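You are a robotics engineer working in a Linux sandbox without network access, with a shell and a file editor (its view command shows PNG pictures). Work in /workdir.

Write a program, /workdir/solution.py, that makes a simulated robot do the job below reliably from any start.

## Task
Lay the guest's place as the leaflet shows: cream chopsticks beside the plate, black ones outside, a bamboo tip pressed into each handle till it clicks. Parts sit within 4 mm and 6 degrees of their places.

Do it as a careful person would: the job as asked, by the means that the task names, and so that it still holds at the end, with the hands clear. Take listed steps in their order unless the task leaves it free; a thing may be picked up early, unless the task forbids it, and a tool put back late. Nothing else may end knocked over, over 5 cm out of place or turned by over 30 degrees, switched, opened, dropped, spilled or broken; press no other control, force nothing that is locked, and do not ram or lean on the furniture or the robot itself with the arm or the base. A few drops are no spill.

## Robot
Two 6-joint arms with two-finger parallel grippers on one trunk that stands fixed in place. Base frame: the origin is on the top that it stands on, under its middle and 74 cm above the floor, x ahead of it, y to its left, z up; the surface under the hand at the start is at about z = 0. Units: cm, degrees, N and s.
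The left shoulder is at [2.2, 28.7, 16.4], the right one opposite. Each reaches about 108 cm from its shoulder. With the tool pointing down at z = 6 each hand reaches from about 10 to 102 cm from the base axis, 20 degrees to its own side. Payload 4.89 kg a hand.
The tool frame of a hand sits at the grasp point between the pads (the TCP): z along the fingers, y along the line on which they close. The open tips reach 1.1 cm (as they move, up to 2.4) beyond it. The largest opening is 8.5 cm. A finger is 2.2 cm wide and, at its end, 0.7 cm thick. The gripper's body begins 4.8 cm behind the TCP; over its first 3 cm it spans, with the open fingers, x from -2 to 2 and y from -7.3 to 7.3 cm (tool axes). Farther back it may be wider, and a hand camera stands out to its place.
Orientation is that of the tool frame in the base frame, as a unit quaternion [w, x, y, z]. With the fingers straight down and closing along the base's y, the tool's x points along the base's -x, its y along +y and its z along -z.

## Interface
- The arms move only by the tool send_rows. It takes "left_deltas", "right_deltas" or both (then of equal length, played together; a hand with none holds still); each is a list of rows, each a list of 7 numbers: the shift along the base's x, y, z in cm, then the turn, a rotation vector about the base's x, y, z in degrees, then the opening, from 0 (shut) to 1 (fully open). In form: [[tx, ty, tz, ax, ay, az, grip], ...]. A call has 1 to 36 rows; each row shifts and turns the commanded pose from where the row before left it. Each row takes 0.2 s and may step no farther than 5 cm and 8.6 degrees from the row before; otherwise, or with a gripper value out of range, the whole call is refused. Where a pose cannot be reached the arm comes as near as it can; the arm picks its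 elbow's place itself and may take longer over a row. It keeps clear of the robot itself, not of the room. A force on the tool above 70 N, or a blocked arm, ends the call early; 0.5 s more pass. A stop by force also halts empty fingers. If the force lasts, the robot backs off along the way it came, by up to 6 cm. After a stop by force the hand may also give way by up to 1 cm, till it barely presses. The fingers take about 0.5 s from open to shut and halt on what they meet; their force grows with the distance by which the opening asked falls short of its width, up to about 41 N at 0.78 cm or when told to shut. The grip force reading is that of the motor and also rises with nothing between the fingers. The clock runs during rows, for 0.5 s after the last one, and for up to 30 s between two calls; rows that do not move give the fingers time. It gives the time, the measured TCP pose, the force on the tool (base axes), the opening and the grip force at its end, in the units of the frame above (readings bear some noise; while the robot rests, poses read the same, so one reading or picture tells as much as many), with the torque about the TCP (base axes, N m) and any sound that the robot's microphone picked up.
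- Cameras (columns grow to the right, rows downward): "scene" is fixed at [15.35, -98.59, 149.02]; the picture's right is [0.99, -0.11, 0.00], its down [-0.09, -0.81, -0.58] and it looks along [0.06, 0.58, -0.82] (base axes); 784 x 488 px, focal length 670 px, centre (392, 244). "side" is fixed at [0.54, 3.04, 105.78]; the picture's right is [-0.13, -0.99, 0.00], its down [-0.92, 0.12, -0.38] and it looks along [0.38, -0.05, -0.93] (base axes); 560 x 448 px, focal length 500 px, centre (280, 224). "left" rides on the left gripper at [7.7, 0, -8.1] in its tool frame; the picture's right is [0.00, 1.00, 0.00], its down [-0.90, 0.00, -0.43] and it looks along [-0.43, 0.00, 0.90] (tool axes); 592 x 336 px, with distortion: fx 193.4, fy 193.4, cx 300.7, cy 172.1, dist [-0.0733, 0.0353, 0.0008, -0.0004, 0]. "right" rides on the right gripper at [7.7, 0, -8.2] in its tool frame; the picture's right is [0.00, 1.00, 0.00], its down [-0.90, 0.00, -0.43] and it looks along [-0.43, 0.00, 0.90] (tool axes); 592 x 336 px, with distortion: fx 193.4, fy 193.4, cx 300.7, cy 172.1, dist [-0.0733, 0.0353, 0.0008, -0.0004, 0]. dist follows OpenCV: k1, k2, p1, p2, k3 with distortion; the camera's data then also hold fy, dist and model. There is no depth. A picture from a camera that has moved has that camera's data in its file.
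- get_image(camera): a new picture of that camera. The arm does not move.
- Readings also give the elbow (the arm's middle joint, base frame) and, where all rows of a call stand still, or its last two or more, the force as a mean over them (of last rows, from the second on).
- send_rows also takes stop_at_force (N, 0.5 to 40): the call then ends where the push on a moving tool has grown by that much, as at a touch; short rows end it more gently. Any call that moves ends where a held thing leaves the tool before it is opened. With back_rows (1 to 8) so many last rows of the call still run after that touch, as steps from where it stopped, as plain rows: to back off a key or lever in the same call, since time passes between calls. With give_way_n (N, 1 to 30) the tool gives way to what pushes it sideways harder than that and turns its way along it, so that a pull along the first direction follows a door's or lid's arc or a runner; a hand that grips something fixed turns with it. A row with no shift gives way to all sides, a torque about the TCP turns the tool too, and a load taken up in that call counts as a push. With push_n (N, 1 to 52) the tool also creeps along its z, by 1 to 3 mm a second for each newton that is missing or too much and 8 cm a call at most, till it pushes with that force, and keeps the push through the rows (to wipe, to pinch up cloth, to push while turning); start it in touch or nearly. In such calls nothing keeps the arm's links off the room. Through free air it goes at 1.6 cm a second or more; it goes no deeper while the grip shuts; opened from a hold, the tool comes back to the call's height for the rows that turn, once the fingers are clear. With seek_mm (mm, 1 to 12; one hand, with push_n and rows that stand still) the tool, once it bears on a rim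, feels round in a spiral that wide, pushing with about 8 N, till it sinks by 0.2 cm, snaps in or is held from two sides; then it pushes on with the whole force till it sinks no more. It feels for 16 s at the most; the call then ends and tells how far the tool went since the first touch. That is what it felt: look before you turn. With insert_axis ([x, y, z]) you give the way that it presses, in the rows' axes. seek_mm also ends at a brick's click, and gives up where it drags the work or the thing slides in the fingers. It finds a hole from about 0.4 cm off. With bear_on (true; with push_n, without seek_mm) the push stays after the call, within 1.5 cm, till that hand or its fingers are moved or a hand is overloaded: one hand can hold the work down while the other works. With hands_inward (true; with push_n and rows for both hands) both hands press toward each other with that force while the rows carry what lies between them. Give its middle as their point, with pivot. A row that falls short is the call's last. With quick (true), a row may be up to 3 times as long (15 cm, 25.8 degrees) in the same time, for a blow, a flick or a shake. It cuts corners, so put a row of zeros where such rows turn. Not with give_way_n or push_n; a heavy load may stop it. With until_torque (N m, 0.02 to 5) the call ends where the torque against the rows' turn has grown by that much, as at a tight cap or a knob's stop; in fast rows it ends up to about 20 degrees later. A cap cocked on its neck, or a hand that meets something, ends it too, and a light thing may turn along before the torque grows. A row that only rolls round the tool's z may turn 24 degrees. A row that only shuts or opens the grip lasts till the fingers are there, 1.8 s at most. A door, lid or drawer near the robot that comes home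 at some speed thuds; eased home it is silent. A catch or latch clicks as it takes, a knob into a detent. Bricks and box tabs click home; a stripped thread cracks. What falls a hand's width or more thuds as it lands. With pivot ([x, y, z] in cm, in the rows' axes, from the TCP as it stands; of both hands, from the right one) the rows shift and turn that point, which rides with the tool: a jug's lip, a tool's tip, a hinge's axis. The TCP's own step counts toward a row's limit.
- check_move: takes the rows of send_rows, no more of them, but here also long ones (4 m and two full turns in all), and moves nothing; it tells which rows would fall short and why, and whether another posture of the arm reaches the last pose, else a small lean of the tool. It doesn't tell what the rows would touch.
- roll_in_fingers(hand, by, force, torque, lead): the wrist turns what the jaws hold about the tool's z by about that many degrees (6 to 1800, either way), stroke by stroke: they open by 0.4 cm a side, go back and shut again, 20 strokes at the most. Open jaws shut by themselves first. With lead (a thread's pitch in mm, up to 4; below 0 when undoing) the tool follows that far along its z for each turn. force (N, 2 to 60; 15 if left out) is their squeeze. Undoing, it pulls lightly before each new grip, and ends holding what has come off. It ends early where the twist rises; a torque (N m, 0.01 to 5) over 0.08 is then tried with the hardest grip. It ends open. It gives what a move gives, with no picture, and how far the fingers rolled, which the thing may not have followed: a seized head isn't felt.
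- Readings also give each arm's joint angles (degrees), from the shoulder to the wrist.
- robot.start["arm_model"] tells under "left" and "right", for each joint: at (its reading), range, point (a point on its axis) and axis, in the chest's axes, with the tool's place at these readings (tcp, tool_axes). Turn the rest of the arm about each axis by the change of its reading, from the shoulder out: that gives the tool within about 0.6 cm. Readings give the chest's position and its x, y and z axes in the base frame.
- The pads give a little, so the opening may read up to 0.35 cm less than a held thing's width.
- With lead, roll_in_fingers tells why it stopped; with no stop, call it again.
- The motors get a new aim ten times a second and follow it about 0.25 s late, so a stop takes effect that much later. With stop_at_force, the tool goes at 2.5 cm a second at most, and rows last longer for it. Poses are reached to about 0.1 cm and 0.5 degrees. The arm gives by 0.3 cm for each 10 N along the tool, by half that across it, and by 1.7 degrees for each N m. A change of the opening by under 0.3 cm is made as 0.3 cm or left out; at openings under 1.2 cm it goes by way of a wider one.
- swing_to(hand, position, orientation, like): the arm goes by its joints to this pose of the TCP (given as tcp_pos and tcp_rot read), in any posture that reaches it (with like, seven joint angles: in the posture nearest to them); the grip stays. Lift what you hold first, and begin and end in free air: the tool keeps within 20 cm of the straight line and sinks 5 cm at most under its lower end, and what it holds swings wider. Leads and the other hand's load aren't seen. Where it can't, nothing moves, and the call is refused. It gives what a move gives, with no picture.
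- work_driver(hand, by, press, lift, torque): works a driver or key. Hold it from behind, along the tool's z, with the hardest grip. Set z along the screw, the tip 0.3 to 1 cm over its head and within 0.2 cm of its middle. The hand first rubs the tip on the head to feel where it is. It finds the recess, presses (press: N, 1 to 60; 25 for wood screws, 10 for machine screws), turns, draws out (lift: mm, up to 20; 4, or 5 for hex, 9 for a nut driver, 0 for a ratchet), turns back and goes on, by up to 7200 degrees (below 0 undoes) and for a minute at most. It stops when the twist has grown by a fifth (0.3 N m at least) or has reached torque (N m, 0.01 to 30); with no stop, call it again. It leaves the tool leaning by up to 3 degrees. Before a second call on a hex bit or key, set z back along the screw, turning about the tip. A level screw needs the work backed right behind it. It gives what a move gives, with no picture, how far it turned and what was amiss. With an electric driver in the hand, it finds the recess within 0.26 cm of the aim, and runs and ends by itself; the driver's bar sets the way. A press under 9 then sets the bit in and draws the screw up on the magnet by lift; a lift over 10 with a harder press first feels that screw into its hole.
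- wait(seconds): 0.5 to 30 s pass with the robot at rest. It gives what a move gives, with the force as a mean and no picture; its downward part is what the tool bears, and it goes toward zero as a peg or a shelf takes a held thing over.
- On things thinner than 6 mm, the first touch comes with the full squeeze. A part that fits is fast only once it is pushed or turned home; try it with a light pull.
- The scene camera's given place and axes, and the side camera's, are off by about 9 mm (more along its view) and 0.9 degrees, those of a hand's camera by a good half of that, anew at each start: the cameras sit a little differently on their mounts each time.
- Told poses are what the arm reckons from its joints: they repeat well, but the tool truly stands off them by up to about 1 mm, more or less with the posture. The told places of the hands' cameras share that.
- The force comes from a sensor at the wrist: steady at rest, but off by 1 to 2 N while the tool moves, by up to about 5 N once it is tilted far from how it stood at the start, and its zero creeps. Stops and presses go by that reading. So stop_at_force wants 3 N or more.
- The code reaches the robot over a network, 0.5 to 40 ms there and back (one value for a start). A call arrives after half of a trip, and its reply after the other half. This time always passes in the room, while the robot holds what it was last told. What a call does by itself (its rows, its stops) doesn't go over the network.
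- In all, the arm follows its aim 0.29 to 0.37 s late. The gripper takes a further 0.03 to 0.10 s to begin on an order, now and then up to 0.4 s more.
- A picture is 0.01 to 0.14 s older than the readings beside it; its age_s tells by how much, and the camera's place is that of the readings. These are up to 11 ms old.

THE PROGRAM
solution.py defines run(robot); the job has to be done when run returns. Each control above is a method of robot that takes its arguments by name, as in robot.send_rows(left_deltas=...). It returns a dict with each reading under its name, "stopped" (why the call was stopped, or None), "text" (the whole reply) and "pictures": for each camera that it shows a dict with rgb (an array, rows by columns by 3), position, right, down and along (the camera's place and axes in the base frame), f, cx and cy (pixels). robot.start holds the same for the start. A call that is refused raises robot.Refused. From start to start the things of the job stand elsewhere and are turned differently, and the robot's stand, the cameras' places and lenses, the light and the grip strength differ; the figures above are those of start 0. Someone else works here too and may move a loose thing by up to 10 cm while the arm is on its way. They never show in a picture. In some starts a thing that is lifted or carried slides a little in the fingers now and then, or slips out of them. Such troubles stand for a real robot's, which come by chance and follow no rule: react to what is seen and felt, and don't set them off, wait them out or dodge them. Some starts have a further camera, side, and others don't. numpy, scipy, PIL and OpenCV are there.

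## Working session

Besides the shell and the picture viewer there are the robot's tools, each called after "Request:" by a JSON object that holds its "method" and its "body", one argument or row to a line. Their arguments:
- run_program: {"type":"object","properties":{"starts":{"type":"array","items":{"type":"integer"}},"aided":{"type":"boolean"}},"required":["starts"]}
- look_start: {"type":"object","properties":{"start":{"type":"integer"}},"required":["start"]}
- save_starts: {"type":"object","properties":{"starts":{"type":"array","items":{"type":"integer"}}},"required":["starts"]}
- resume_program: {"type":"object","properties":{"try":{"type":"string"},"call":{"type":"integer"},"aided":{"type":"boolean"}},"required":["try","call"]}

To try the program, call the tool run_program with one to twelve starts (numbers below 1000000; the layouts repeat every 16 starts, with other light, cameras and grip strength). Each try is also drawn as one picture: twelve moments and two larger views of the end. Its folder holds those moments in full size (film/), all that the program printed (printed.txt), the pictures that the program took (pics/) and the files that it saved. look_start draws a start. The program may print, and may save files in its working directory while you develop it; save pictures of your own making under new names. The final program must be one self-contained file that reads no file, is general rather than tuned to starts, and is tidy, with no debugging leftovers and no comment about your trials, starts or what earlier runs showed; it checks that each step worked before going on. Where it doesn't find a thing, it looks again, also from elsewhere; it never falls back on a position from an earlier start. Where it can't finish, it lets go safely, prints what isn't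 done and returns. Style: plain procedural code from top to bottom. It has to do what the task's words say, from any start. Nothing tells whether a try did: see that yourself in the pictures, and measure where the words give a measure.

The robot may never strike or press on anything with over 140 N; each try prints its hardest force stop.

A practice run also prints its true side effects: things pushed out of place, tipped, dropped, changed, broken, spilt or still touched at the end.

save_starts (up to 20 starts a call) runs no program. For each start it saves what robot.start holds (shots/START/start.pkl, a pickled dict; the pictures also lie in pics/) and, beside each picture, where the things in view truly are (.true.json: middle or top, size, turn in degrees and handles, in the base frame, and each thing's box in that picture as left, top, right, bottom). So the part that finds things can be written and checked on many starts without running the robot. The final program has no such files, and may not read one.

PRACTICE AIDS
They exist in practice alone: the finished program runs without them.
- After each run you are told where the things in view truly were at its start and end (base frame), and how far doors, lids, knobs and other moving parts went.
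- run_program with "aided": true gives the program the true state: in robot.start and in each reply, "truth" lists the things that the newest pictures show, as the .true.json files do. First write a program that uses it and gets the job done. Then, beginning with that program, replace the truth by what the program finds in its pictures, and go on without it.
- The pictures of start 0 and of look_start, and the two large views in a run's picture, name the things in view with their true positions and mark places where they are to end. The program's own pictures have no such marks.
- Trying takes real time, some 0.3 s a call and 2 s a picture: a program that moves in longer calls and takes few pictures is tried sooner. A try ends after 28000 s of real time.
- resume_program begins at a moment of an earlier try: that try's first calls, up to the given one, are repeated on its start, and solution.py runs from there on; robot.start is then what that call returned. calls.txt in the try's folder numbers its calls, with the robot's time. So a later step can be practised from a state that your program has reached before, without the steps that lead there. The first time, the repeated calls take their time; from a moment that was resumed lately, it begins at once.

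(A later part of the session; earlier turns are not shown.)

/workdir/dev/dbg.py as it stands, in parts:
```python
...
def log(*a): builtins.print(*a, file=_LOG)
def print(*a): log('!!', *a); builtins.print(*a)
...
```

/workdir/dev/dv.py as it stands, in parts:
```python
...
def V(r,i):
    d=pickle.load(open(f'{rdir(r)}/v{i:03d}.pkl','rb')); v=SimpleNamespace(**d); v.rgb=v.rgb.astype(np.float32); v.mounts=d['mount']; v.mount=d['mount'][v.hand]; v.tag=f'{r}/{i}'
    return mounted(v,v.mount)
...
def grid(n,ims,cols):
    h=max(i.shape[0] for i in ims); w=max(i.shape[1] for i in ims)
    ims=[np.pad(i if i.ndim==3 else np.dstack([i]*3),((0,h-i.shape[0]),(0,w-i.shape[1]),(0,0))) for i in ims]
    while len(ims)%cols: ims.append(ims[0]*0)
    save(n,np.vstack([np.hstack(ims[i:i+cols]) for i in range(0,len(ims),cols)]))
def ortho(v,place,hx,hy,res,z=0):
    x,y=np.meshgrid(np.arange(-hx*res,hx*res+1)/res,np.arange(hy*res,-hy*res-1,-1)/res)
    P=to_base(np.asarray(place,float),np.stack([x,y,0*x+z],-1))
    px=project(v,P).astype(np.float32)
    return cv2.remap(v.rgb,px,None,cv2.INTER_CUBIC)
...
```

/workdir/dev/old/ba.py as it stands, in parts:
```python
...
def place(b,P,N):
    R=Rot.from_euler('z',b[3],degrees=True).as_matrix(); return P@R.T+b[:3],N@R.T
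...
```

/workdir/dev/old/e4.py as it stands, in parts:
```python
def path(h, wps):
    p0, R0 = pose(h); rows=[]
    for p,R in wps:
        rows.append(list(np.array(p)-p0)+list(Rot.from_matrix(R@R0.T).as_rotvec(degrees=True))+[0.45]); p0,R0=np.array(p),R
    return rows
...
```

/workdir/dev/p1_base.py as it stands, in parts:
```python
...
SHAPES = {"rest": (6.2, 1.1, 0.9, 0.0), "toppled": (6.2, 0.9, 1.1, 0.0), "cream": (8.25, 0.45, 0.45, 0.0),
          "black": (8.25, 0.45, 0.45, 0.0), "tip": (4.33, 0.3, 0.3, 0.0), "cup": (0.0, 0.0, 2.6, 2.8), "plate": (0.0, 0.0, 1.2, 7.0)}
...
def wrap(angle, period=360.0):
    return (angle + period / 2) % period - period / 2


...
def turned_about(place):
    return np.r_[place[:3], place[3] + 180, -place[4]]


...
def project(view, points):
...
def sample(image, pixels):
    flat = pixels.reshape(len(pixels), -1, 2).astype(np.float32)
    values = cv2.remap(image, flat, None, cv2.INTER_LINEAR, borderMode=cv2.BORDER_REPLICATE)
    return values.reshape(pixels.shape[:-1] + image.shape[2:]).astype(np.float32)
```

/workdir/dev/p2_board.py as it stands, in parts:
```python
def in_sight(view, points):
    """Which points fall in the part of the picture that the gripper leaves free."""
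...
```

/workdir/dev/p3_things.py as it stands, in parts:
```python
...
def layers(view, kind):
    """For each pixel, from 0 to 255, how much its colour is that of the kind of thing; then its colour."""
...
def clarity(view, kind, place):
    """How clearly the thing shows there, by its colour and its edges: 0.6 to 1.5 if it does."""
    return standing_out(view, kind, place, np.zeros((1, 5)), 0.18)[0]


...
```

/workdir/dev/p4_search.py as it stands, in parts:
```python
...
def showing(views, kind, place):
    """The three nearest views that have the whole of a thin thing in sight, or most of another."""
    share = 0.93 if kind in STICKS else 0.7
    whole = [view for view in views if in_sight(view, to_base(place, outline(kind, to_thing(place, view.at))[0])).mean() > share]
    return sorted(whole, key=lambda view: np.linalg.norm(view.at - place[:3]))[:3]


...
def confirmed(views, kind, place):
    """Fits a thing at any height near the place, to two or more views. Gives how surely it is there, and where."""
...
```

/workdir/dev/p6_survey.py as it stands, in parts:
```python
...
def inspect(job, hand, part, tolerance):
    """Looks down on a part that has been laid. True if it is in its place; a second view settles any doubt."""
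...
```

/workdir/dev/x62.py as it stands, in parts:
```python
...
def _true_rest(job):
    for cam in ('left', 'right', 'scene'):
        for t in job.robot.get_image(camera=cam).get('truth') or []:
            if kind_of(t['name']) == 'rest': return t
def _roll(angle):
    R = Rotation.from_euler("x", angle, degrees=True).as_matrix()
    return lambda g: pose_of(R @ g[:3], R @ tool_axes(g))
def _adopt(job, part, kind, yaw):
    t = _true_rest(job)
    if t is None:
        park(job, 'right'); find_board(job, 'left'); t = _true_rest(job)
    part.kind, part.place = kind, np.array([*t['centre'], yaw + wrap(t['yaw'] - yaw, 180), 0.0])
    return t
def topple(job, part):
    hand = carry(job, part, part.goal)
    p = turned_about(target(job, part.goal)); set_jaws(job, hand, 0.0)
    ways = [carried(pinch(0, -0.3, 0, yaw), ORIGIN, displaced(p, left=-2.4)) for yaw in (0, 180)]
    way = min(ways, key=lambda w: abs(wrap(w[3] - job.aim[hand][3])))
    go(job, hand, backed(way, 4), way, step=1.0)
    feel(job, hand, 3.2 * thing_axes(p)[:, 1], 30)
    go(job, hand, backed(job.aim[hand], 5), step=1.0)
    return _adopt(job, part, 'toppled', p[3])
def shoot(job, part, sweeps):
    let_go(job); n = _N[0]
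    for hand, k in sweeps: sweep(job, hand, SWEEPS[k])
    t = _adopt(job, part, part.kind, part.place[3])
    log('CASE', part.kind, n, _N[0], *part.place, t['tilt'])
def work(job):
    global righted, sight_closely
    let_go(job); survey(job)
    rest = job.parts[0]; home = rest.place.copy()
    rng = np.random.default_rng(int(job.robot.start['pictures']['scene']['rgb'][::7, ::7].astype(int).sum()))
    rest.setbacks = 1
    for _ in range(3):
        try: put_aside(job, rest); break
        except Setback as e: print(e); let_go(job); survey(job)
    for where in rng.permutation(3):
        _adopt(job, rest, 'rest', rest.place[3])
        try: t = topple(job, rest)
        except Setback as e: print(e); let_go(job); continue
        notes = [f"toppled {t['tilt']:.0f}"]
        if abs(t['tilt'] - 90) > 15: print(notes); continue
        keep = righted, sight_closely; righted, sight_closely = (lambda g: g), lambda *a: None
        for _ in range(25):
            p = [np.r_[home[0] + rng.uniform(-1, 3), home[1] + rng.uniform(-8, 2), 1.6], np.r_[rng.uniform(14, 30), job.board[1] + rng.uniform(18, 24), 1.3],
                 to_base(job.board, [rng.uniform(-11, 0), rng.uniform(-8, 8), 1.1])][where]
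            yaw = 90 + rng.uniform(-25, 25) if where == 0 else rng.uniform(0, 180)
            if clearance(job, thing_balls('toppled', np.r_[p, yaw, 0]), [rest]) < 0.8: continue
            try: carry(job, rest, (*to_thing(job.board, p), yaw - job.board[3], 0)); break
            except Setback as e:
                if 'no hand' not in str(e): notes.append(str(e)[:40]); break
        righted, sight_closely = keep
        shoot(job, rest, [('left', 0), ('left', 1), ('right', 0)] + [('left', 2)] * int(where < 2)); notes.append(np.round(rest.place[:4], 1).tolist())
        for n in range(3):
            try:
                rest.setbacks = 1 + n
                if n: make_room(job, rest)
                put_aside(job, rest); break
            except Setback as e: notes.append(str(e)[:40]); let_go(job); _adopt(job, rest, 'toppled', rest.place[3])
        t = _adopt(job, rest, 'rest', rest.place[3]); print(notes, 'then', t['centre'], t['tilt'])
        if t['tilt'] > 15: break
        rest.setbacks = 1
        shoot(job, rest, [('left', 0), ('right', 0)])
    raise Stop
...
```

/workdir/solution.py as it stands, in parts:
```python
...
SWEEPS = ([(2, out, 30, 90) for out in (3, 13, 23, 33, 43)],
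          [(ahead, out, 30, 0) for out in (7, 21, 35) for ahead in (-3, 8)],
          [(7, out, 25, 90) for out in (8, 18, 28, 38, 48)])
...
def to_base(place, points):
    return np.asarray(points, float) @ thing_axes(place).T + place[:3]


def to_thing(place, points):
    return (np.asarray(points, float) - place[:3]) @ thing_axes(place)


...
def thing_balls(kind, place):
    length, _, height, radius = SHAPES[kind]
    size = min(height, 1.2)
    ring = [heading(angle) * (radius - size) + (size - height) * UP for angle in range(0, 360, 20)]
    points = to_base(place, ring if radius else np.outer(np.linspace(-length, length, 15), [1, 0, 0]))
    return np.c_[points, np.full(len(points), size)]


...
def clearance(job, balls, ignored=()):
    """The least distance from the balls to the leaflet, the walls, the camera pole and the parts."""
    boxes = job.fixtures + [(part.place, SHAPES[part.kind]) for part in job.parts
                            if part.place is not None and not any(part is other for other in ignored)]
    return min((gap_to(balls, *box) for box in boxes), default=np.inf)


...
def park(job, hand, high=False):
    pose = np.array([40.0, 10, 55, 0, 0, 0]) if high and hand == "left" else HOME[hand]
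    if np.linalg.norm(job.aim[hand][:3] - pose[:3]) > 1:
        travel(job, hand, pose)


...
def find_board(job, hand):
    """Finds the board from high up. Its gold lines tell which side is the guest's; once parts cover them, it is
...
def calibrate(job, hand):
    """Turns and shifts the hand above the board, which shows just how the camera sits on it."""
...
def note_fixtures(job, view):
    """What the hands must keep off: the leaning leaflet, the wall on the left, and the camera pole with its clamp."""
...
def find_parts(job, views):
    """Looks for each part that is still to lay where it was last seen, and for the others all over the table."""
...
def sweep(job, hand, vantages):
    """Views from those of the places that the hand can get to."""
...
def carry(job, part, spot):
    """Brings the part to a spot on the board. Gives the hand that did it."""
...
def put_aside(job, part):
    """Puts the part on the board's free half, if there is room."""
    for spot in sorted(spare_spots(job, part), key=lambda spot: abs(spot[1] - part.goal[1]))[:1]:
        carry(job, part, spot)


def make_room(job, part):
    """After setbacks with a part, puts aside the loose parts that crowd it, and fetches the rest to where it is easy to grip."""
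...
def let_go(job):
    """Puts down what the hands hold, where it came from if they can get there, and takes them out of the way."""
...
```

Request:
{"method": "run_program", "body": {
  "starts": [50021,50028],
  "aided": true
}}

```text
start 50021: the program ran to its end; ended at 266 s after 155 calls; force stops 0; side effects: none; picture: runs/051_start50021/film.png
truly, at the start (base frame, cm): lacquer place board middle [33.0, 2.5, 0.7], turned -91.0 degrees; chopstick rest middle [20.5, 37.2, 1.4], turned -87.0 degrees; bone plate middle [37.6, 34.9, 1.7], turned -87.0 degrees; handleless cup middle [25.9, 26.5, 3.1], turned -87.0 degrees; cream chopstick handle middle [27.1, -21.0, 2.2], turned -90.0 degrees; cream chopstick handle middle [27.1, -26.0, 2.2], turned -90.0 degrees; black chopstick handle middle [27.1, -31.0, 2.2], turned -90.0 degrees; black chopstick handle middle [27.1, -36.0, 2.2], turned -90.0 degrees; bamboo tip middle [42.3, -21.0, 2.0], turned -90.0 degrees; bamboo tip middle [42.3, -26.0, 2.0], turned -90.0 degrees; bamboo tip middle [42.3, -31.0, 2.0], turned -90.0 degrees; bamboo tip middle [42.3, -36.0, 2.0], turned -90.0 degrees; place setting leaflet middle [61.0, 1.5, 13.3], turned -90.0 degrees; chopstick tray middle [33.1, -28.5, 1.1], turned -90.0 degrees
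truly, at the end (base frame, cm): lacquer place board middle [28.9, 3.2, 0.7], turned -96.0 degrees; chopstick rest middle [36.2, -5.7, 1.9], turned -96.0 degrees; bone plate middle [37.6, 34.9, 1.7], turned -87.0 degrees; handleless cup middle [25.9, 26.5, 3.1], turned -87.0 degrees; cream chopstick handle middle [27.1, -21.0, 2.2], turned -90.0 degrees; cream chopstick handle middle [27.1, -26.0, 2.2], turned -90.0 degrees; black chopstick handle middle [27.1, -31.0, 2.2], turned -90.0 degrees; black chopstick handle middle [27.1, -36.0, 2.2], turned -90.0 degrees; bamboo tip middle [42.3, -21.0, 2.0], turned -90.0 degrees; bamboo tip middle [42.3, -26.0, 2.0], turned -90.0 degrees; bamboo tip middle [42.3, -31.0, 2.0], turned -90.0 degrees; bamboo tip middle [42.3, -36.0, 2.0], turned -90.0 degrees; place setting leaflet middle [61.0, 1.5, 13.3], turned -90.0 degrees; chopstick tray middle [33.1, -28.5, 1.1], turned -90.0 degrees; china tray middle [31.6, 34.6, 0.7], turned -87.0 degrees
['toppled 0']
['toppled 0']
['toppled 0']
calls {'send_rows': 83, 'check_move': 38, 'get_image': 34} real 426 cpu 36

start 50028: the program ran to its end; ended at 278 s after 165 calls; force stops 0; side effects: none; picture: runs/051_start50028/film.png
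truly, at the start (base frame, cm): lacquer place board middle [32.2, 3.4, 0.7], turned -90.0 degrees; chopstick rest middle [19.8, 43.7, 1.4], turned -91.0 degrees; bone plate middle [36.7, 40.2, 1.7], turned -91.0 degrees; handleless cup middle [24.4, 32.6, 3.1], turned -91.0 degrees; cream chopstick handle middle [24.5, -22.0, 2.2], turned -88.0 degrees; cream chopstick handle middle [24.7, -27.0, 2.2], turned -88.0 degrees; black chopstick handle middle [24.9, -32.0, 2.2], turned -88.0 degrees; black chopstick handle middle [25.0, -37.0, 2.2], turned -88.0 degrees; bamboo tip middle [39.6, -21.6, 2.0], turned -88.0 degrees; bamboo tip middle [39.8, -26.6, 2.0], turned -88.0 degrees; bamboo tip middle [40.0, -31.5, 2.0], turned -88.0 degrees; bamboo tip middle [40.1, -36.6, 2.0], turned -88.0 degrees; place setting leaflet middle [59.0, -2.0, 13.3], turned -87.0 degrees; chopstick tray middle [30.7, -29.3, 1.1], turned -88.0 degrees
truly, at the end (base frame, cm): lacquer place board middle [27.4, 4.2, 0.7], turned -96.0 degrees; chopstick rest middle [34.7, -4.9, 1.9], turned -96.0 degrees; bone plate middle [36.7, 40.2, 1.7], turned -91.0 degrees; handleless cup middle [24.4, 32.6, 3.1], turned -91.0 degrees; cream chopstick handle middle [24.5, -22.0, 2.2], turned -88.0 degrees; cream chopstick handle middle [24.7, -27.0, 2.2], turned -88.0 degrees; black chopstick handle middle [24.9, -32.0, 2.2], turned -88.0 degrees; black chopstick handle middle [25.0, -37.0, 2.2], turned -88.0 degrees; bamboo tip middle [39.6, -21.6, 2.0], turned -88.0 degrees; bamboo tip middle [39.8, -26.6, 2.0], turned -88.0 degrees; bamboo tip middle [40.0, -31.5, 2.0], turned -88.0 degrees; bamboo tip middle [40.1, -36.6, 2.0], turned -88.0 degrees; place setting leaflet middle [59.0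, -2.0, 13.3], turned -87.0 degrees; chopstick tray middle [30.7, -29.3, 1.1], turned -88.0 degrees; china tray middle [30.7, 40.3, 0.7], turned -91.0 degrees
['toppled 0']
['toppled 0']
['toppled 0']
calls {'send_rows': 84, 'check_move': 47, 'get_image': 34} real 474 cpu 34
```

```bash
cd /workdir/dev; sed -n '215,226p' ../runs/046_start28012/calls.txt | cut -c1-160; python3 - <<'E'
s=open('x62.py').read()
a=s.index('def _roll('); b=s.index('def _adopt(')
s=s[:a]+s[b:]
a=s.index('def topple(job, part):'); b=s.index('def shoot(')
s=s[:a]+s[b:]
a=s.index('def work(job):')
s=s[:a]+'''def work(job):
    global righted, sight_closely
    let_go(job)
    rest = job.parts[0]; rest.kind = 'none'; rest.place = None
    rest.kind, rest.place, rest.done, rest.clicked = 'toppled', np.array([18.4, 35.5, 1.6, 107, 0]), False, False
    park(job, 'right'); find_board(job, 'left'); calibrate(job, 'left'); note_fixtures(job, find_board(job, 'left'))
    n = _N[0]; views = sweep(job, 'left', SWEEPS[0]) + sweep(job, 'right', SWEEPS[0])
    keep = job.parts; job.parts = keep[1:]
    with suppress(Exception): find_parts(job, views)
    job.parts = keep
    t = _adopt(job, rest, 'toppled', 107); log('CASE', rest.kind, n, _N[0], *rest.place, t['tilt']); print(t)
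    rng = np.random.default_rng(3); home = np.array([19.8, 43.7])
    for where in (2, 1, 2, 0, 1):
        notes = []
        keep = righted; righted = (lambda g: g)
        for _ in range(25):
            p = [np.r_[home[0] + rng.uniform(0, 1), home[1] + rng.uniform(-8, -2), 1.6], np.r_[rng.uniform(14, 30), job.board[1] + rng.uniform(18, 24), 1.3],
                 to_base(job.board, [rng.uniform(-11, 0), rng.uniform(-8, 8), 1.1])][where]
            yaw = 90 + rng.uniform(-10, 10) + 180 * rng.integers(2) if where == 0 else rng.uniform(0, 360)
            if clearance(job, thing_balls('toppled', np.r_[p, yaw, 0]), [rest]) < 0.8: continue
            try: carry(job, rest, (*to_thing(job.board, p), yaw - job.board[3], 0)); break
            except Setback as e:
                if 'no hand' not in str(e): notes.append(str(e)[:40]); break
        righted = keep
        shoot(job, rest, [('left', 0), ('left', 1), ('right', 0)] + [('left', 2)] * int(where < 2)); print(notes, np.round(rest.place[:4], 1), _true_rest(job))
    for n in range(3):
        try:
            rest.setbacks = 1 + n
            if n: make_room(job, rest)
            put_aside(job, rest); break
        except Setback as e: print(e); let_go(job); _adopt(job, rest, 'toppled', rest.place[3])
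    t = _adopt(job, rest, 'rest', rest.place[3]); print('then', t['centre'], t['tilt'])
    shoot(job, rest, [('left', 0), ('right', 0)])
    raise Stop
def _verdict(job): pass
'''
open('x65.py','w').write(s)
E
cat p[0-9]_*.py dbg.py x65.py > ../solution.py; python3 -c "import ast;ast.parse(open('/workdir/solution.py').read())"; sed -i 's/, _true_rest(job))$/, (_true_rest(job) or {}).get("tilt"))/' ../solution.py x65.py
```

```text
215 273.9 s check_move
216 277.8 s send_rows
217 279.8 s send_rows
218 279.8 s check_move
219 282.6 s send_rows
220 283.6 s send_rows
221 283.6 s check_move
222 289.2 s send_rows
223 289.3 s check_move
224 292.3 s send_rows
225 292.3 s get_image
226 292.7 s check_move
```

Request:
{"method": "resume_program", "body": {
  "try": "046_start28012",
  "call": 222,
  "aided": true
}}

```text
start 28012: the program ran to its end; ended at 896 s after 606 calls; force stops 0; side effects: none; picture: runs/052_start28012/film.png
truly, at the start (base frame, cm): lacquer place board middle [32.2, 3.3, 0.7], turned -90.0 degrees; chopstick rest middle [19.8, 43.7, 1.4], turned -91.0 degrees; bone plate middle [36.8, 40.2, 1.7], turned -91.0 degrees; handleless cup middle [24.4, 32.6, 3.1], turned -91.0 degrees; cream chopstick handle middle [24.5, -22.0, 2.2], turned -88.0 degrees; cream chopstick handle middle [24.7, -27.0, 2.2], turned -88.0 degrees; black chopstick handle middle [24.9, -32.0, 2.2], turned -88.0 degrees; black chopstick handle middle [25.0, -37.0, 2.2], turned -88.0 degrees; bamboo tip middle [39.6, -21.6, 2.0], turned -88.0 degrees; bamboo tip middle [39.8, -26.6, 2.0], turned -88.0 degrees; bamboo tip middle [39.9, -31.5, 2.0], turned -88.0 degrees; bamboo tip middle [40.1, -36.6, 2.0], turned -88.0 degrees; place setting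 leaflet middle [59.0, -2.0, 13.3], turned -87.0 degrees; china tray middle [30.8, 40.3, 0.7], turned -91.0 degrees; chopstick tray middle [30.7, -29.4, 1.1], turned -88.0 degrees
truly, at the end (base frame, cm): lacquer place board middle [32.2, 3.3, 0.7], turned -90.0 degrees; chopstick rest middle [24.7, 11.4, 1.9], turned -1.0 degrees; bone plate middle [36.8, 40.2, 1.7], turned -91.0 degrees; handleless cup middle [37.3, 10.2, 3.6], turned -89.0 degrees; cream chopstick handle middle [24.5, -22.0, 2.2], turned -88.0 degrees; cream chopstick handle middle [24.7, -27.0, 2.2], turned -88.0 degrees; black chopstick handle middle [24.9, -32.0, 2.2], turned -88.0 degrees; black chopstick handle middle [25.0, -37.0, 2.2], turned -88.0 degrees; bamboo tip middle [39.6, -21.6, 2.0], turned -88.0 degrees; bamboo tip middle [39.8, -26.6, 2.0], turned -88.0 degrees; bamboo tip middle [39.9, -31.5, 2.0], turned -88.0 degrees; bamboo tip middle [40.1, -36.6, 2.0], turned -88.0 degrees; chopstick tray middle [30.7, -29.4, 1.1], turned -88.0 degrees; china tray middle [30.8, 40.3, 0.7], turned -91.0 degrees
{'name': 'chopstick rest', 'centre': [18.4, 35.5, 1.6], 'size': [12.4, 2.2, 1.8], 'yaw': -73.0, 'tilt': 90, 'foot_top_z': [0.5, 2.7]}
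[] [31.7  8.   2.1 98. ] 90
[] [20.1 22.3  1.9 74. ] 92
[] [ 25.9   4.7   2.1 126. ] 90
[] [20.2 38.3  1.6 86. ] 90
[] [  17.3   22.6    1.1 -156. ] 90
then [24.7, 11.4, 1.9] 0
calls {'send_rows': 234, 'check_move': 228, 'get_image': 144} real 884 cpu 35
```

```bash
cd /workdir/runs/052_start28012; grep CASE log.txt | cut -c1-120; grep "sight" log.txt | cut -c1-170; tail -14 log.txt | head -3 | cut -c1-200; cat ../../dev/dv.py
```

```text
CASE toppled 6 20 18.4 35.5 1.6 107.0 0.0 90
CASE toppled 21 37 31.7 8.0 2.1 98.0 0.0 90
CASE toppled 38 59 20.1 22.3 1.9 74.00000000000001 0.0 92
CASE toppled 60 76 25.9 4.7 2.1 126.0 0.0 90
CASE toppled 77 98 20.2 38.3 1.6 86.0 0.0 90
CASE toppled 99 120 17.3 22.6 1.1 -156.00000000000003 0.0 90
CASE rest 121 131 24.7 11.4 1.9 -181.0 0.0 0
     sight toppled moved [-0.17  0.05  0.   -0.23  0.  ] err None clar [1.33]
     sight toppled moved [-0.12 -0.03  0.   -0.06  0.  ] err None clar [1.4]
     sight toppled moved [-0.05  0.04  0.    0.44  0.  ] err None clar [1.29]
     sight toppled moved [ 0.26  0.03  0.   -0.56  0.  ] err None clar [1.52]
     sight toppled moved [ 0.19  0.05  0.   -0.63  0.  ] err None clar [1.09]
     sight toppled moved [-0.12 -0.08  0.    0.3   0.  ] err None clar [0.99]
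     miss left ['travel', 'sweep'] [ 0.04  0.07  0.04  0.   -0.05  0.  ]
  [v124 left sweep shoot call 584]
     miss left ['travel', 'sweep'] [ 0.05 -0.1  -0.04  0.   -0.05  0.  ]
import pickle, glob, sys, os, time
import numpy as np, cv2
from types import SimpleNamespace
_src=''.join(open(f).read() for f in sorted(glob.glob('/workdir/dev/p[0-9]_*.py')))
exec(compile(_src,'sol','exec'),globals())
np.set_printoptions(precision=2, suppress=True, linewidth=170)
def rdir(r): return glob.glob(f'/workdir/runs/{int(r):03d}_*')[0]
def V(r,i):
    d=pickle.load(open(f'{rdir(r)}/v{i:03d}.pkl','rb')); v=SimpleNamespace(**d); v.rgb=v.rgb.astype(np.float32); v.mounts=d['mount']; v.mount=d['mount'][v.hand]; v.tag=f'{r}/{i}'
    return mounted(v,v.mount)
def nviews(r): return len(glob.glob(rdir(r)+'/v*.pkl'))
def save(n,im): cv2.imwrite(f'/workdir/view/{n}.png',np.ascontiguousarray(np.clip(im,0,255).astype(np.uint8)[...,::-1]) if im.ndim==3 else np.clip(im,0,255).astype(np.uint8))
def draw(v,P=None,scale=2,crop=None,px=None,text=None,gain=1):
    im=cv2.resize(np.clip(v.rgb*gain,0,255).astype(np.uint8),None,fx=scale,fy=scale,interpolation=cv2.INTER_CUBIC)
    for Q,c in ((None if P is None else project(v,np.asarray(P,float)),(0,255,255)),(px,(255,0,255))):
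        if Q is not None:
            for p in Q.reshape(-1,2): cv2.circle(im,tuple(int(round(((a+.5)*scale-.5)*8)) for a in p),8,c,-1,cv2.LINE_AA,3)
    if crop: im=im[int(crop[1]*scale):int((crop[1]+crop[3])*scale),int(crop[0]*scale):int((crop[0]+crop[2])*scale)]
    im=np.ascontiguousarray(im[::-1,::-1]); cv2.putText(im,text or v.tag,(4,14),0,0.5,(0,255,255),1)
    return im
def grid(n,ims,cols):
    h=max(i.shape[0] for i in ims); w=max(i.shape[1] for i in ims)
    ims=[np.pad(i if i.ndim==3 else np.dstack([i]*3),((0,h-i.shape[0]),(0,w-i.shape[1]),(0,0))) for i in ims]
    while len(ims)%cols: ims.append(ims[0]*0)
    save(n,np.vstack([np.hstack(ims[i:i+cols]) for i in range(0,len(ims),cols)]))
def ortho(v,place,hx,hy,res,z=0):
    x,y=np.meshgrid(np.arange(-hx*res,hx*res+1)/res,np.arange(hy*res,-hy*res-1,-1)/res)
    P=to_base(np.asarray(place,float),np.stack([x,y,0*x+z],-1))
    px=project(v,P).astype(np.float32)
    return cv2.remap(v.rgb,px,None,cv2.INTER_CUBIC)
def ruled(im,hx,hy,res,gain=1.2):
    im=np.clip(im*gain,0,255).astype(np.uint8)
    for k in np.arange(-int(hx*2),int(hx*2)+1)/2:
        x=int(round((k+hx)*res)); cv2.line(im,(x,0),(x,10 if k%1 else 18),(0,255,255),1)
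        if k%1==0: cv2.putText(im,str(int(k)),(x+2,28),0,0.4,(0,255,255),1)
    for k in np.arange(-int(hy*2),int(hy*2)+1)/2:
        y=int(round((hy-k)*res)); cv2.line(im,(0,y),(10 if k%1 else 18,y),(0,255,255),1)
    return im
def old(r,n,mount=None):
    d=pickle.load(open(f'{rdir(r)}/{n}.pkl','rb'))
    v=SimpleNamespace(rgb=d['rgb'].astype(np.float32),told_at=np.array(d['position']),told_axes=Rotation.from_matrix([d['right'],d['down'],d['along']]).as_matrix(),focal=np.array([d['f'],d['fy']]),centre=np.array([d['cx'],d['cy']]),dist=d['dist'],jaws=8.5,tag=n)
    return mounted(v,np.array(mount))
MR=[-0.135, -0.199, 0.11, 0.136, 0.102, -0.222]; ML=[-0.233, 0.136, -0.04, 0.537, -0.316, -0.257]
def kind_of(name):
    for k,n in (('cream','cream'),('black','black'),('tip','bamboo'),('rest','k rest'),('plate','plate'),('cup','cup'),('board','board')):
        if n in name: return k
def tplace(t):
    k=kind_of(t['name']); c=list(t['centre'])
    if k in ('cream','black','tip'): return np.array(c+[t['yaw']+90,90-t['tilt']],float)
    if k=='board': c[2]=1.0
    return np.array(c+[t['yaw'],0],float)
def truths(v,k): return [tplace(t) for t in v.truth if kind_of(t['name'])==k]
def V2(name,i):
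    d=pickle.load(open(glob.glob(f'/workdir/runs/{name}')[0]+f'/v{i:03d}.pkl','rb')); v=SimpleNamespace(**d); v.rgb=v.rgb.astype(np.float32); v.mounts=d['mount']; v.mount=d['mount'][v.hand]; v.tag=f'{name}/{i}'.replace('_start','s')
    if not hasattr(v,'screen'): v.screen=np.array([[0,0,-99,1.0]])
    return mounted(v,v.mount)
def views_of(name):
    return [V2(name,i) for i in range(len(glob.glob(f'/workdir/runs/{name}/v*.pkl')))]
```

```bash
cd /workdir/dev; cat > t66.py <<'E'
from dv import *
def cases():
    out=[]
    for l in open('/workdir/runs/052_start28012/log.txt'):
        if l.startswith('CASE'):
            w=l.split(); out.append((w[1],[V(52,i) for i in range(int(w[2]),int(w[3]))],np.array(w[4:9],float)))
    return out
if __name__=='__main__':
    ims=[]
    for kind,vs,p in cases():
        print(kind,p)
        for k,q in (('rest',p),('toppled',p),('toppled',turned_about(p))):
            s,f=confirmed(vs,k,q); print('   ',k,round(s,2),np.r_[to_thing(p,f[:3]),wrap(f[3]-p[3])],[(v.tag,round(float(clarity(v,k,f)),2)) for v in showing(vs,k,f)])
        ims+=[np.clip(ortho(v,p,8,3,22,SHAPES[kind][2])*1.5,0,255) for v in (showing(vs,kind,p)*3)[:3]]
    grid('v66',ims,3)
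E
python3 t66.py
```

```text
toppled [ 18.4  35.5   1.6 107.    0. ]Traceback (most recent call last):
  File "/workdir/dev/t66.py", line 13, in <module>
    s,f=confirmed(vs,k,q); print('   ',k,round(s,2),np.r_[to_thing(p,f[:3]),wrap(f[3]-p[3])],[(v.tag,round(float(clarity(v,k,f)),2)) for v in showing(vs,k,f)])
                                                                                                                 ~~~~~~~^^^^^^^
  File "sol", line 514, in clarity
  File "sol", line 469, in standing_out
  File "sol", line 397, in layers
AttributeError: 'types.SimpleNamespace' object has no attribute 'layers'
```

View /workdir/view/v66.png

```text
The path /workdir/view/v66.png does not exist. Please provide a valid path.
```

```bash
cd /workdir/dev; grep -n "layers" dv.py sim.py t5[0-9].py | head -5; sed -i 's/v.tag=f'"'"'{r}\/{i}'"'"'/v.tag=f'"'"'{r}\/{i}'"'"'; v.layers={}/' dv.py; sed -i 's/^    if not hasattr(v,.screen.)/    v.layers={}\n&/' dv.py; python3 t66.py
```

```text
t52.py:13:    u=SimpleNamespace(**vars(v)); u.rgb=np.dstack([layers(v,'black')[...,0]]*3)
t53.py:16:    u=SimpleNamespace(**vars(v)); u.rgb=np.dstack([layers(v,'black')[...,0]]*3)
toppled [ 18.4  35.5   1.6 107.    0. ]
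    rest 0.0 [0. 0. 0. 0.] [('52/9', 0.36)]
    toppled 0.0 [0. 0. 0. 0.] [('52/9', 0.62)]
    toppled 0.0 [   0.    0.    0. -180.] [('52/9', 0.49)]
toppled [31.7  8.   2.1 98.   0. ]
    rest 0.95 [-0.01  0.21  0.76 -0.25] [('52/21', 0.75), ('52/26', 0.98), ('52/32', 0.92)]
    toppled 1.47 [ 0.07  0.    0.54 -0.1 ] [('52/21', 1.06), ('52/26', 1.59), ('52/32', 1.36)]
    toppled 1.14 [ -0.01   0.     0.62 179.83] [('52/21', 0.84), ('52/26', 1.19), ('52/32', 1.1)]
toppled [20.1 22.3  1.9 74.   0. ]
    rest 0.31 [ 0.36  0.12 -0.11 -4.78] [('52/45', 0.57), ('52/55', 0.67), ('52/40', 0.6)]
    toppled 0.52 [ 0.32  0.03 -0.03 -2.72] [('52/45', 0.84), ('52/55', 0.72), ('52/40', 0.71)]
    toppled 0.5 [  0.5    0.16  -0.35 176.97] [('52/45', 0.71), ('52/55', 0.66), ('52/56', 0.62)]
toppled [ 25.9   4.7   2.1 126.    0. ]
    rest 0.51 [-0.02 -0.16  1.07 -0.24] [('52/65', 0.63), ('52/60', 0.66), ('52/71', 0.64)]
    toppled 0.7 [ 0.05  0.13 -0.64 -0.38] [('52/65', 0.84), ('52/60', 0.83), ('52/71', 0.9)]
    toppled 0.82 [   0.01   -0.09    0.51 -179.96] [('52/65', 0.99), ('52/60', 0.87), ('52/71', 0.96)]
toppled [20.2 38.3  1.6 86.   0. ]
    rest 0.82 [ 0.25 -0.14  0.28 -0.55] [('52/86', 0.7), ('52/96', 0.81), ('52/95', 0.9)]
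    toppled 0.86 [-0.2   0.03  0.03 -0.52] [('52/86', 0.91), ('52/96', 0.87), ('52/95', 0.86)]
    toppled 0.72 [  0.22   0.02   0.02 179.55] [('52/86', 0.75), ('52/96', 0.75), ('52/95', 0.74)]
toppled [  17.3   22.6    1.1 -156.     0. ]
    rest 0.19 [ 0.27 -0.28  0.1   0.59] [('52/116', 0.59), ('52/117', 0.52), ('52/101', 0.75)]
    toppled 0.24 [ 0.23 -0.09 -0.07  0.52] [('52/116', 0.72), ('52/117', 0.66), ('52/101', 0.73)]
    toppled 0.17 [   0.21   -0.08   -0.03 -179.56] [('52/116', 0.64), ('52/117', 0.6), ('52/101', 0.68)]
rest [  24.7   11.4    1.9 -181.     0. ]
    rest 0.95 [ 0.04 -0.07 -0.11 -0.11] [('52/122', 1.06), ('52/121', 1.11), ('52/126', 1.17)]
    toppled 0.66 [ 0.16 -0.11 -0.66 -0.14] [('52/122', 0.74), ('52/121', 0.95), ('52/126', 0.6)]
    toppled 0.79 [  0.02  -0.23  -0.18 179.86] [('52/122', 0.73), ('52/121', 1.01), ('52/126', 0.98)]
```

View /workdir/view/v66.png

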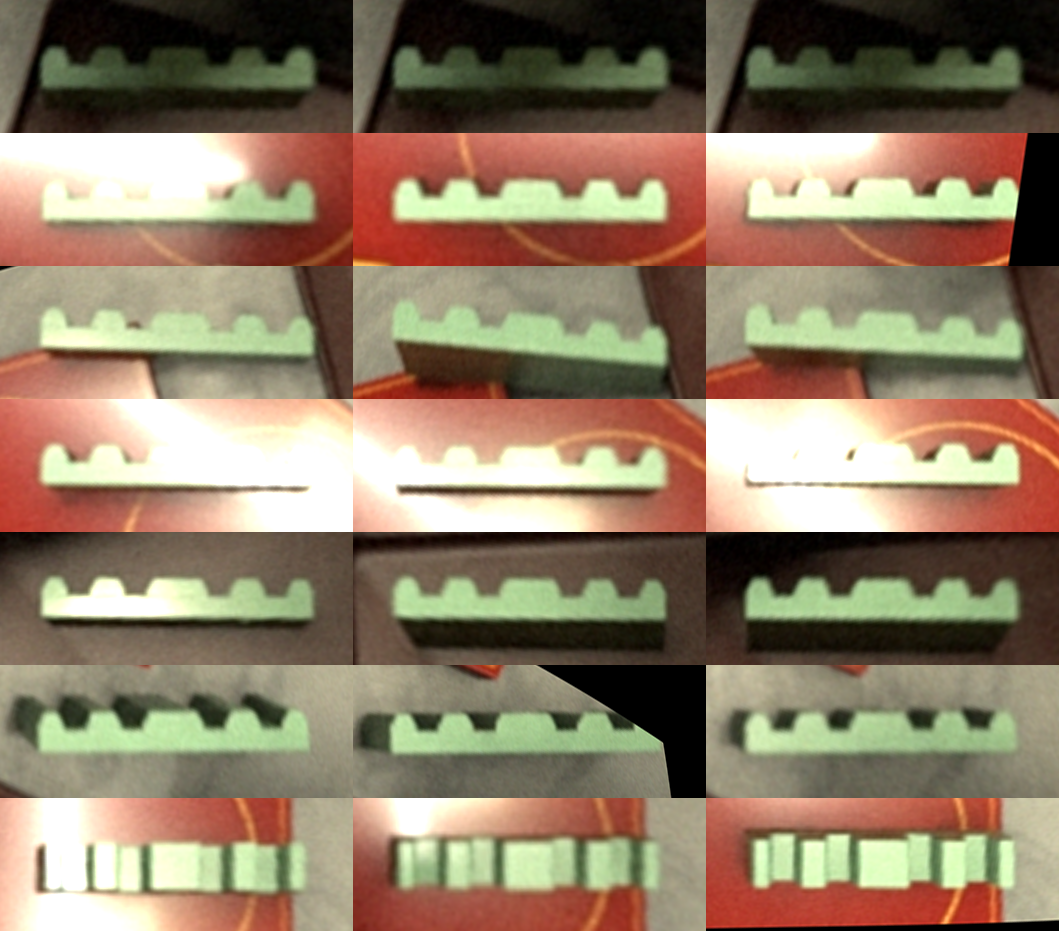

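```bash
cd /workdir/dev; ls ../runs | sed 's/_start.*//' | uniq -c | awk '{printf "%s:%s ",$2,$1}'; echo; for d in ../runs/0[3-5]*; do n=$(ls $d/v*.pkl 2>/dev/null | wc -l); [ $n -gt 15 ] && printf "%s:%s " $(basename $d | sed 's/_start/s/') $n; done; echo; cat > t67.py <<'E'
from t66 import *
def col(v,P):
    ok=in_sight(v,P)
    if ok.mean()<0.8: return None
    c=np.log((sample(v.rgb,project(v,P[ok]))+8)/(v.grey+8)); return np.median(np.c_[c[:,0]-c[:,1],c[:,2]-c[:,1],c[:,1]],0)
for kind,vs,p in cases():
    print(kind,p,vs[0].grey)
    for v in showing(vs,kind,p):
        top=to_base(p,[(x,-0.4,SHAPES[kind][2]) for x in np.arange(-5.5,5.6,0.5)])
        a,b=(to_base(p,[(e*x,y,0) for x in (7,7.5,8) for y in (-.5,0,.5)]) for e in (-1,1))
        print('  ',v.tag,col(v,top),col(v,a),col(v,b))
E
python3 t67.py
```

```text
002:1 003:1 004:1 005:1 006:1 007:1 008:1 009:1 010:1 011:1 012:1 013:1 014:1 015:1 016:1 017:4 018:2 019:4 020:12 021:4 022:1 023:4 024:8 025:1 026:8 027:1 028:8 029:1 030:1 031:1 032:1 033:8 034:8 035:10 036:1 037:1 038:4 039:8 040:1 041:10 042:8 043:6 044:6 045:8 046:8 047:8 048:6 049:6 050:4 051:2 052:1 
033s16:320 033s17:128 033s18:225 033s19:133 033s21:131 033s23:146 033s28:119 033s30:175 034s0:99 034s10:76 034s12:80 034s14:85 034s2:78 034s28:131 034s30:75 034s4:101 035s32:97 035s33:71 035s35:98 035s37:85 035s38:74 035s39:83 035s40:85 035s41:93 035s43:76 035s44:92 036s9:20 037s9:20 038s12:36 038s13:25 038s5:31 038s9:25 040s211:23 041s216:75 041s217:72 041s218:77 041s219:82 041s220:86 041s221:78 041s222:78 041s223:74 041s227:79 041s243:84 043s48:205 043s49:56 043s51:155 043s52:123 043s53:107 043s58:186 044s48:221 044s51:158 044s52:111 044s53:173 044s55:111 044s58:86 047s28012:36 047s40012:36 047s41020:48 047s42012:23 047s43020:23 047s44013:23 047s45021:23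 047s46005:41 048s28012:25 048s50000:25 048s50005:24 048s50007:23 048s50013:25 048s50018:25 049s28012:25 049s50000:25 049s50005:25 049s50007:25 049s50013:25 049s50018:25 050s50021:25 050s50023:25 050s50028:25 050s50032:25 051s50021:28 051s50028:28 052s28012:131 
toppled [ 18.4  35.5   1.6 107.    0. ] [96.02 92.96 78.34]
   52/9 [-0.19 -0.2  -0.36] [ 0.    0.01 -0.16] [ 0.22 -0.05 -1.71]
toppled [31.7  8.   2.1 98.   0. ] [96.02 92.96 78.34]
   52/21 [-0.11 -0.06  0.66] [0.27 0.02 0.21] [ 0.89 -0.06 -0.92]
   52/26 [-0.17 -0.13  0.55] [ 0.96 -0.07 -0.7 ] [ 0.79 -0.02 -0.58]
   52/32 [-0.13 -0.09  0.49] [0.32 0.01 0.  ] None
toppled [20.1 22.3  1.9 74.   0. ] [96.02 92.96 78.34]
   52/45 [-0.14 -0.11  0.48] [0.01 0.01 0.1 ] [ 0.3  -0.05 -0.79]
   52/55 [-0.19 -0.15  0.4 ] [-0.    0.01  0.08] [ 0.36 -0.05 -0.92]
   52/40 [-0.17 -0.13  0.44] [0.01 0.01 0.07] [ 0.28 -0.04 -0.76]
toppled [ 25.9   4.7   2.1 126.    0. ] [96.02 92.96 78.34]
   52/65 [-0.09 -0.04  0.8 ] [ 0.76  0.01 -0.45] [ 0.08 -0.03  0.77]
   52/60 [-0.08 -0.05  0.75] [0.04 0.08 0.78] [ 0.69 -0.1  -0.54]
   52/71 [-0.07 -0.05  0.75] [0.12 0.04 0.48] [ 0.83 -0.13 -0.67]
toppled [20.2 38.3  1.6 86.   0. ] [96.02 92.96 78.34]
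   52/86 [-0.09 -0.08  0.64] [ 0.14 -0.01 -0.41] [ 0.13 -0.02 -0.54]
   52/96 [-0.21 -0.17  0.39] [ 0.19 -0.04 -0.45] [ 0.19 -0.04 -0.82]
   52/95 [-0.22 -0.18  0.37] [ 0.26 -0.06 -1.1 ] [ 0.28 -0.05 -1.  ]
toppled [  17.3   22.6    1.1 -156.     0. ] [96.02 92.96 78.34]
   52/116 [-0.21 -0.16  0.47] [-0.    0.    0.11] [-0.   -0.    0.15]
   52/117 [-0.22 -0.16  0.32] [0.   0.   0.04] None
   52/101 [-0.2  -0.14  0.34] [-0.   -0.    0.13] [ 0.   -0.01  0.11]
rest [  24.7   11.4    1.9 -181.     0. ] [96.02 92.96 78.34]
   52/122 [-0.13 -0.1   0.53] [0.19 0.03 0.35] [-0.    0.    0.22]
   52/121 [-0.17 -0.13  0.39] [ 0.55 -0.   -0.53] [0.01 0.01 0.1 ]
   52/126 [-0.18 -0.13  0.38] [ 0.73 -0.01 -0.7 ] [-0.01  0.    0.16]
```

```bash
cd /workdir/dev; python3 - <<'E'
from ed import *
import inspect, ed
print(inspect.getsource(ed))
E
nproc; cat > t68.py <<'E'
from t66 import *
import multiprocessing as mp
def comb(view, place):
    xs = np.array([-5.7, -4.5, -3.2, -1.9, -0.5, 0.5, 1.9, 3.2, 4.5, 5.7])
    points = np.array([to_base(place, [(x, y, 1.0) for x in xs]) for y in (0.55, -0.45)])
    colours = sample(layers(view, "toppled"), project(view, points))[..., 1:]
    steps = np.abs(colours[:, [1, 3, 6, 8]] - (colours[:, [0, 2, 5, 7]] + colours[:, [2, 4, 7, 9]]) / 2).sum(2)
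    left, right = np.mean(steps / (steps + 40), 1)
    return left - right
def first_survey(name):
    vs=[]
    for i in range(len(glob.glob(f'/workdir/runs/{name}/v*.pkl'))):
        v=V2(name,i)
        if 'sweep' in v.by and 'calibrate' not in v.by: vs.append(v)
        elif vs and 'survey' not in v.by and 'sweep' not in v.by: break
    return vs,v
NAMES=[os.path.basename(d) for d in sorted(glob.glob('/workdir/runs/0[345]*')) if len(glob.glob(d+'/v*.pkl'))>22 and os.path.basename(d)[:3] not in ('036','037','040','052')]
def one(name):
    vs,last=first_survey(name); p=last.parts[0][2]
    if p is None or not vs: return name,None
    out=[]
    for q in (p,turned_about(p)):
        s,f=confirmed(vs,'toppled',q); out.append(np.mean([comb(v,f) for v in showing(vs,'toppled',f)] or [0]))
    return name,np.r_[confirmed(vs,'rest',p)[0],out]
if __name__=='__main__':
    for kind,vs,p in cases():
        print(kind,p,end=' ')
        for q in (p,turned_about(p)):
            s,f=confirmed(vs,'toppled',q); print(np.array([comb(v,f) for v in showing(vs,'toppled',f)]),end=' ')
        print()
    with mp.Pool(2) as P: R=[r for n,r in P.map(one,NAMES) if r is not None]
    R=np.array(R); print(len(R),np.percentile(R,[0,5,50,95,100],axis=0))
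E
time python3 t68.py
```

```text
def sub(f,a,b,n=1):
    s=open(f).read(); assert s.count(a)>=1,(f,a); open(f,'w').write(s.replace(a,b) if n==0 else s.replace(a,b,n))
def between(f,start,end,new):
    s=open(f).read(); a=s.index(start); b=s.index(end,a) if end else len(s); open(f,'w').write(s[:a]+new+s[b:])

2
toppled [ 18.4  35.5   1.6 107.    0. ] [0.57] [-0.63] 
toppled [31.7  8.   2.1 98.   0. ] [0.54 0.7  0.72] [-0.58 -0.73 -0.7 ] 
toppled [20.1 22.3  1.9 74.   0. ] [0.43 0.44 0.54] [-0.32 -0.28 -0.37] 
toppled [ 25.9   4.7   2.1 126.    0. ] [0.45 0.52 0.6 ] [-0.4  -0.51 -0.5 ] 
toppled [20.2 38.3  1.6 86.   0. ] [0.52 0.74 0.71] [-0.44 -0.63 -0.64] 
toppled [  17.3   22.6    1.1 -156.     0. ] [0.76 0.68 0.68] [-0.72 -0.63 -0.71] 
rest [  24.7   11.4    1.9 -181.     0. ] [-0.   -0.01 -0.03] [0.   0.08 0.26] 
78 [[ 0.95 -0.07 -0.2 ]
 [ 0.98  0.01 -0.16]
 [ 1.11  0.18 -0.08]
 [ 1.2   0.24  0.03]
 [ 1.25  0.27  0.09]]
real	0m33.503s
user	1m2.278s
sys	0m3.217s
```

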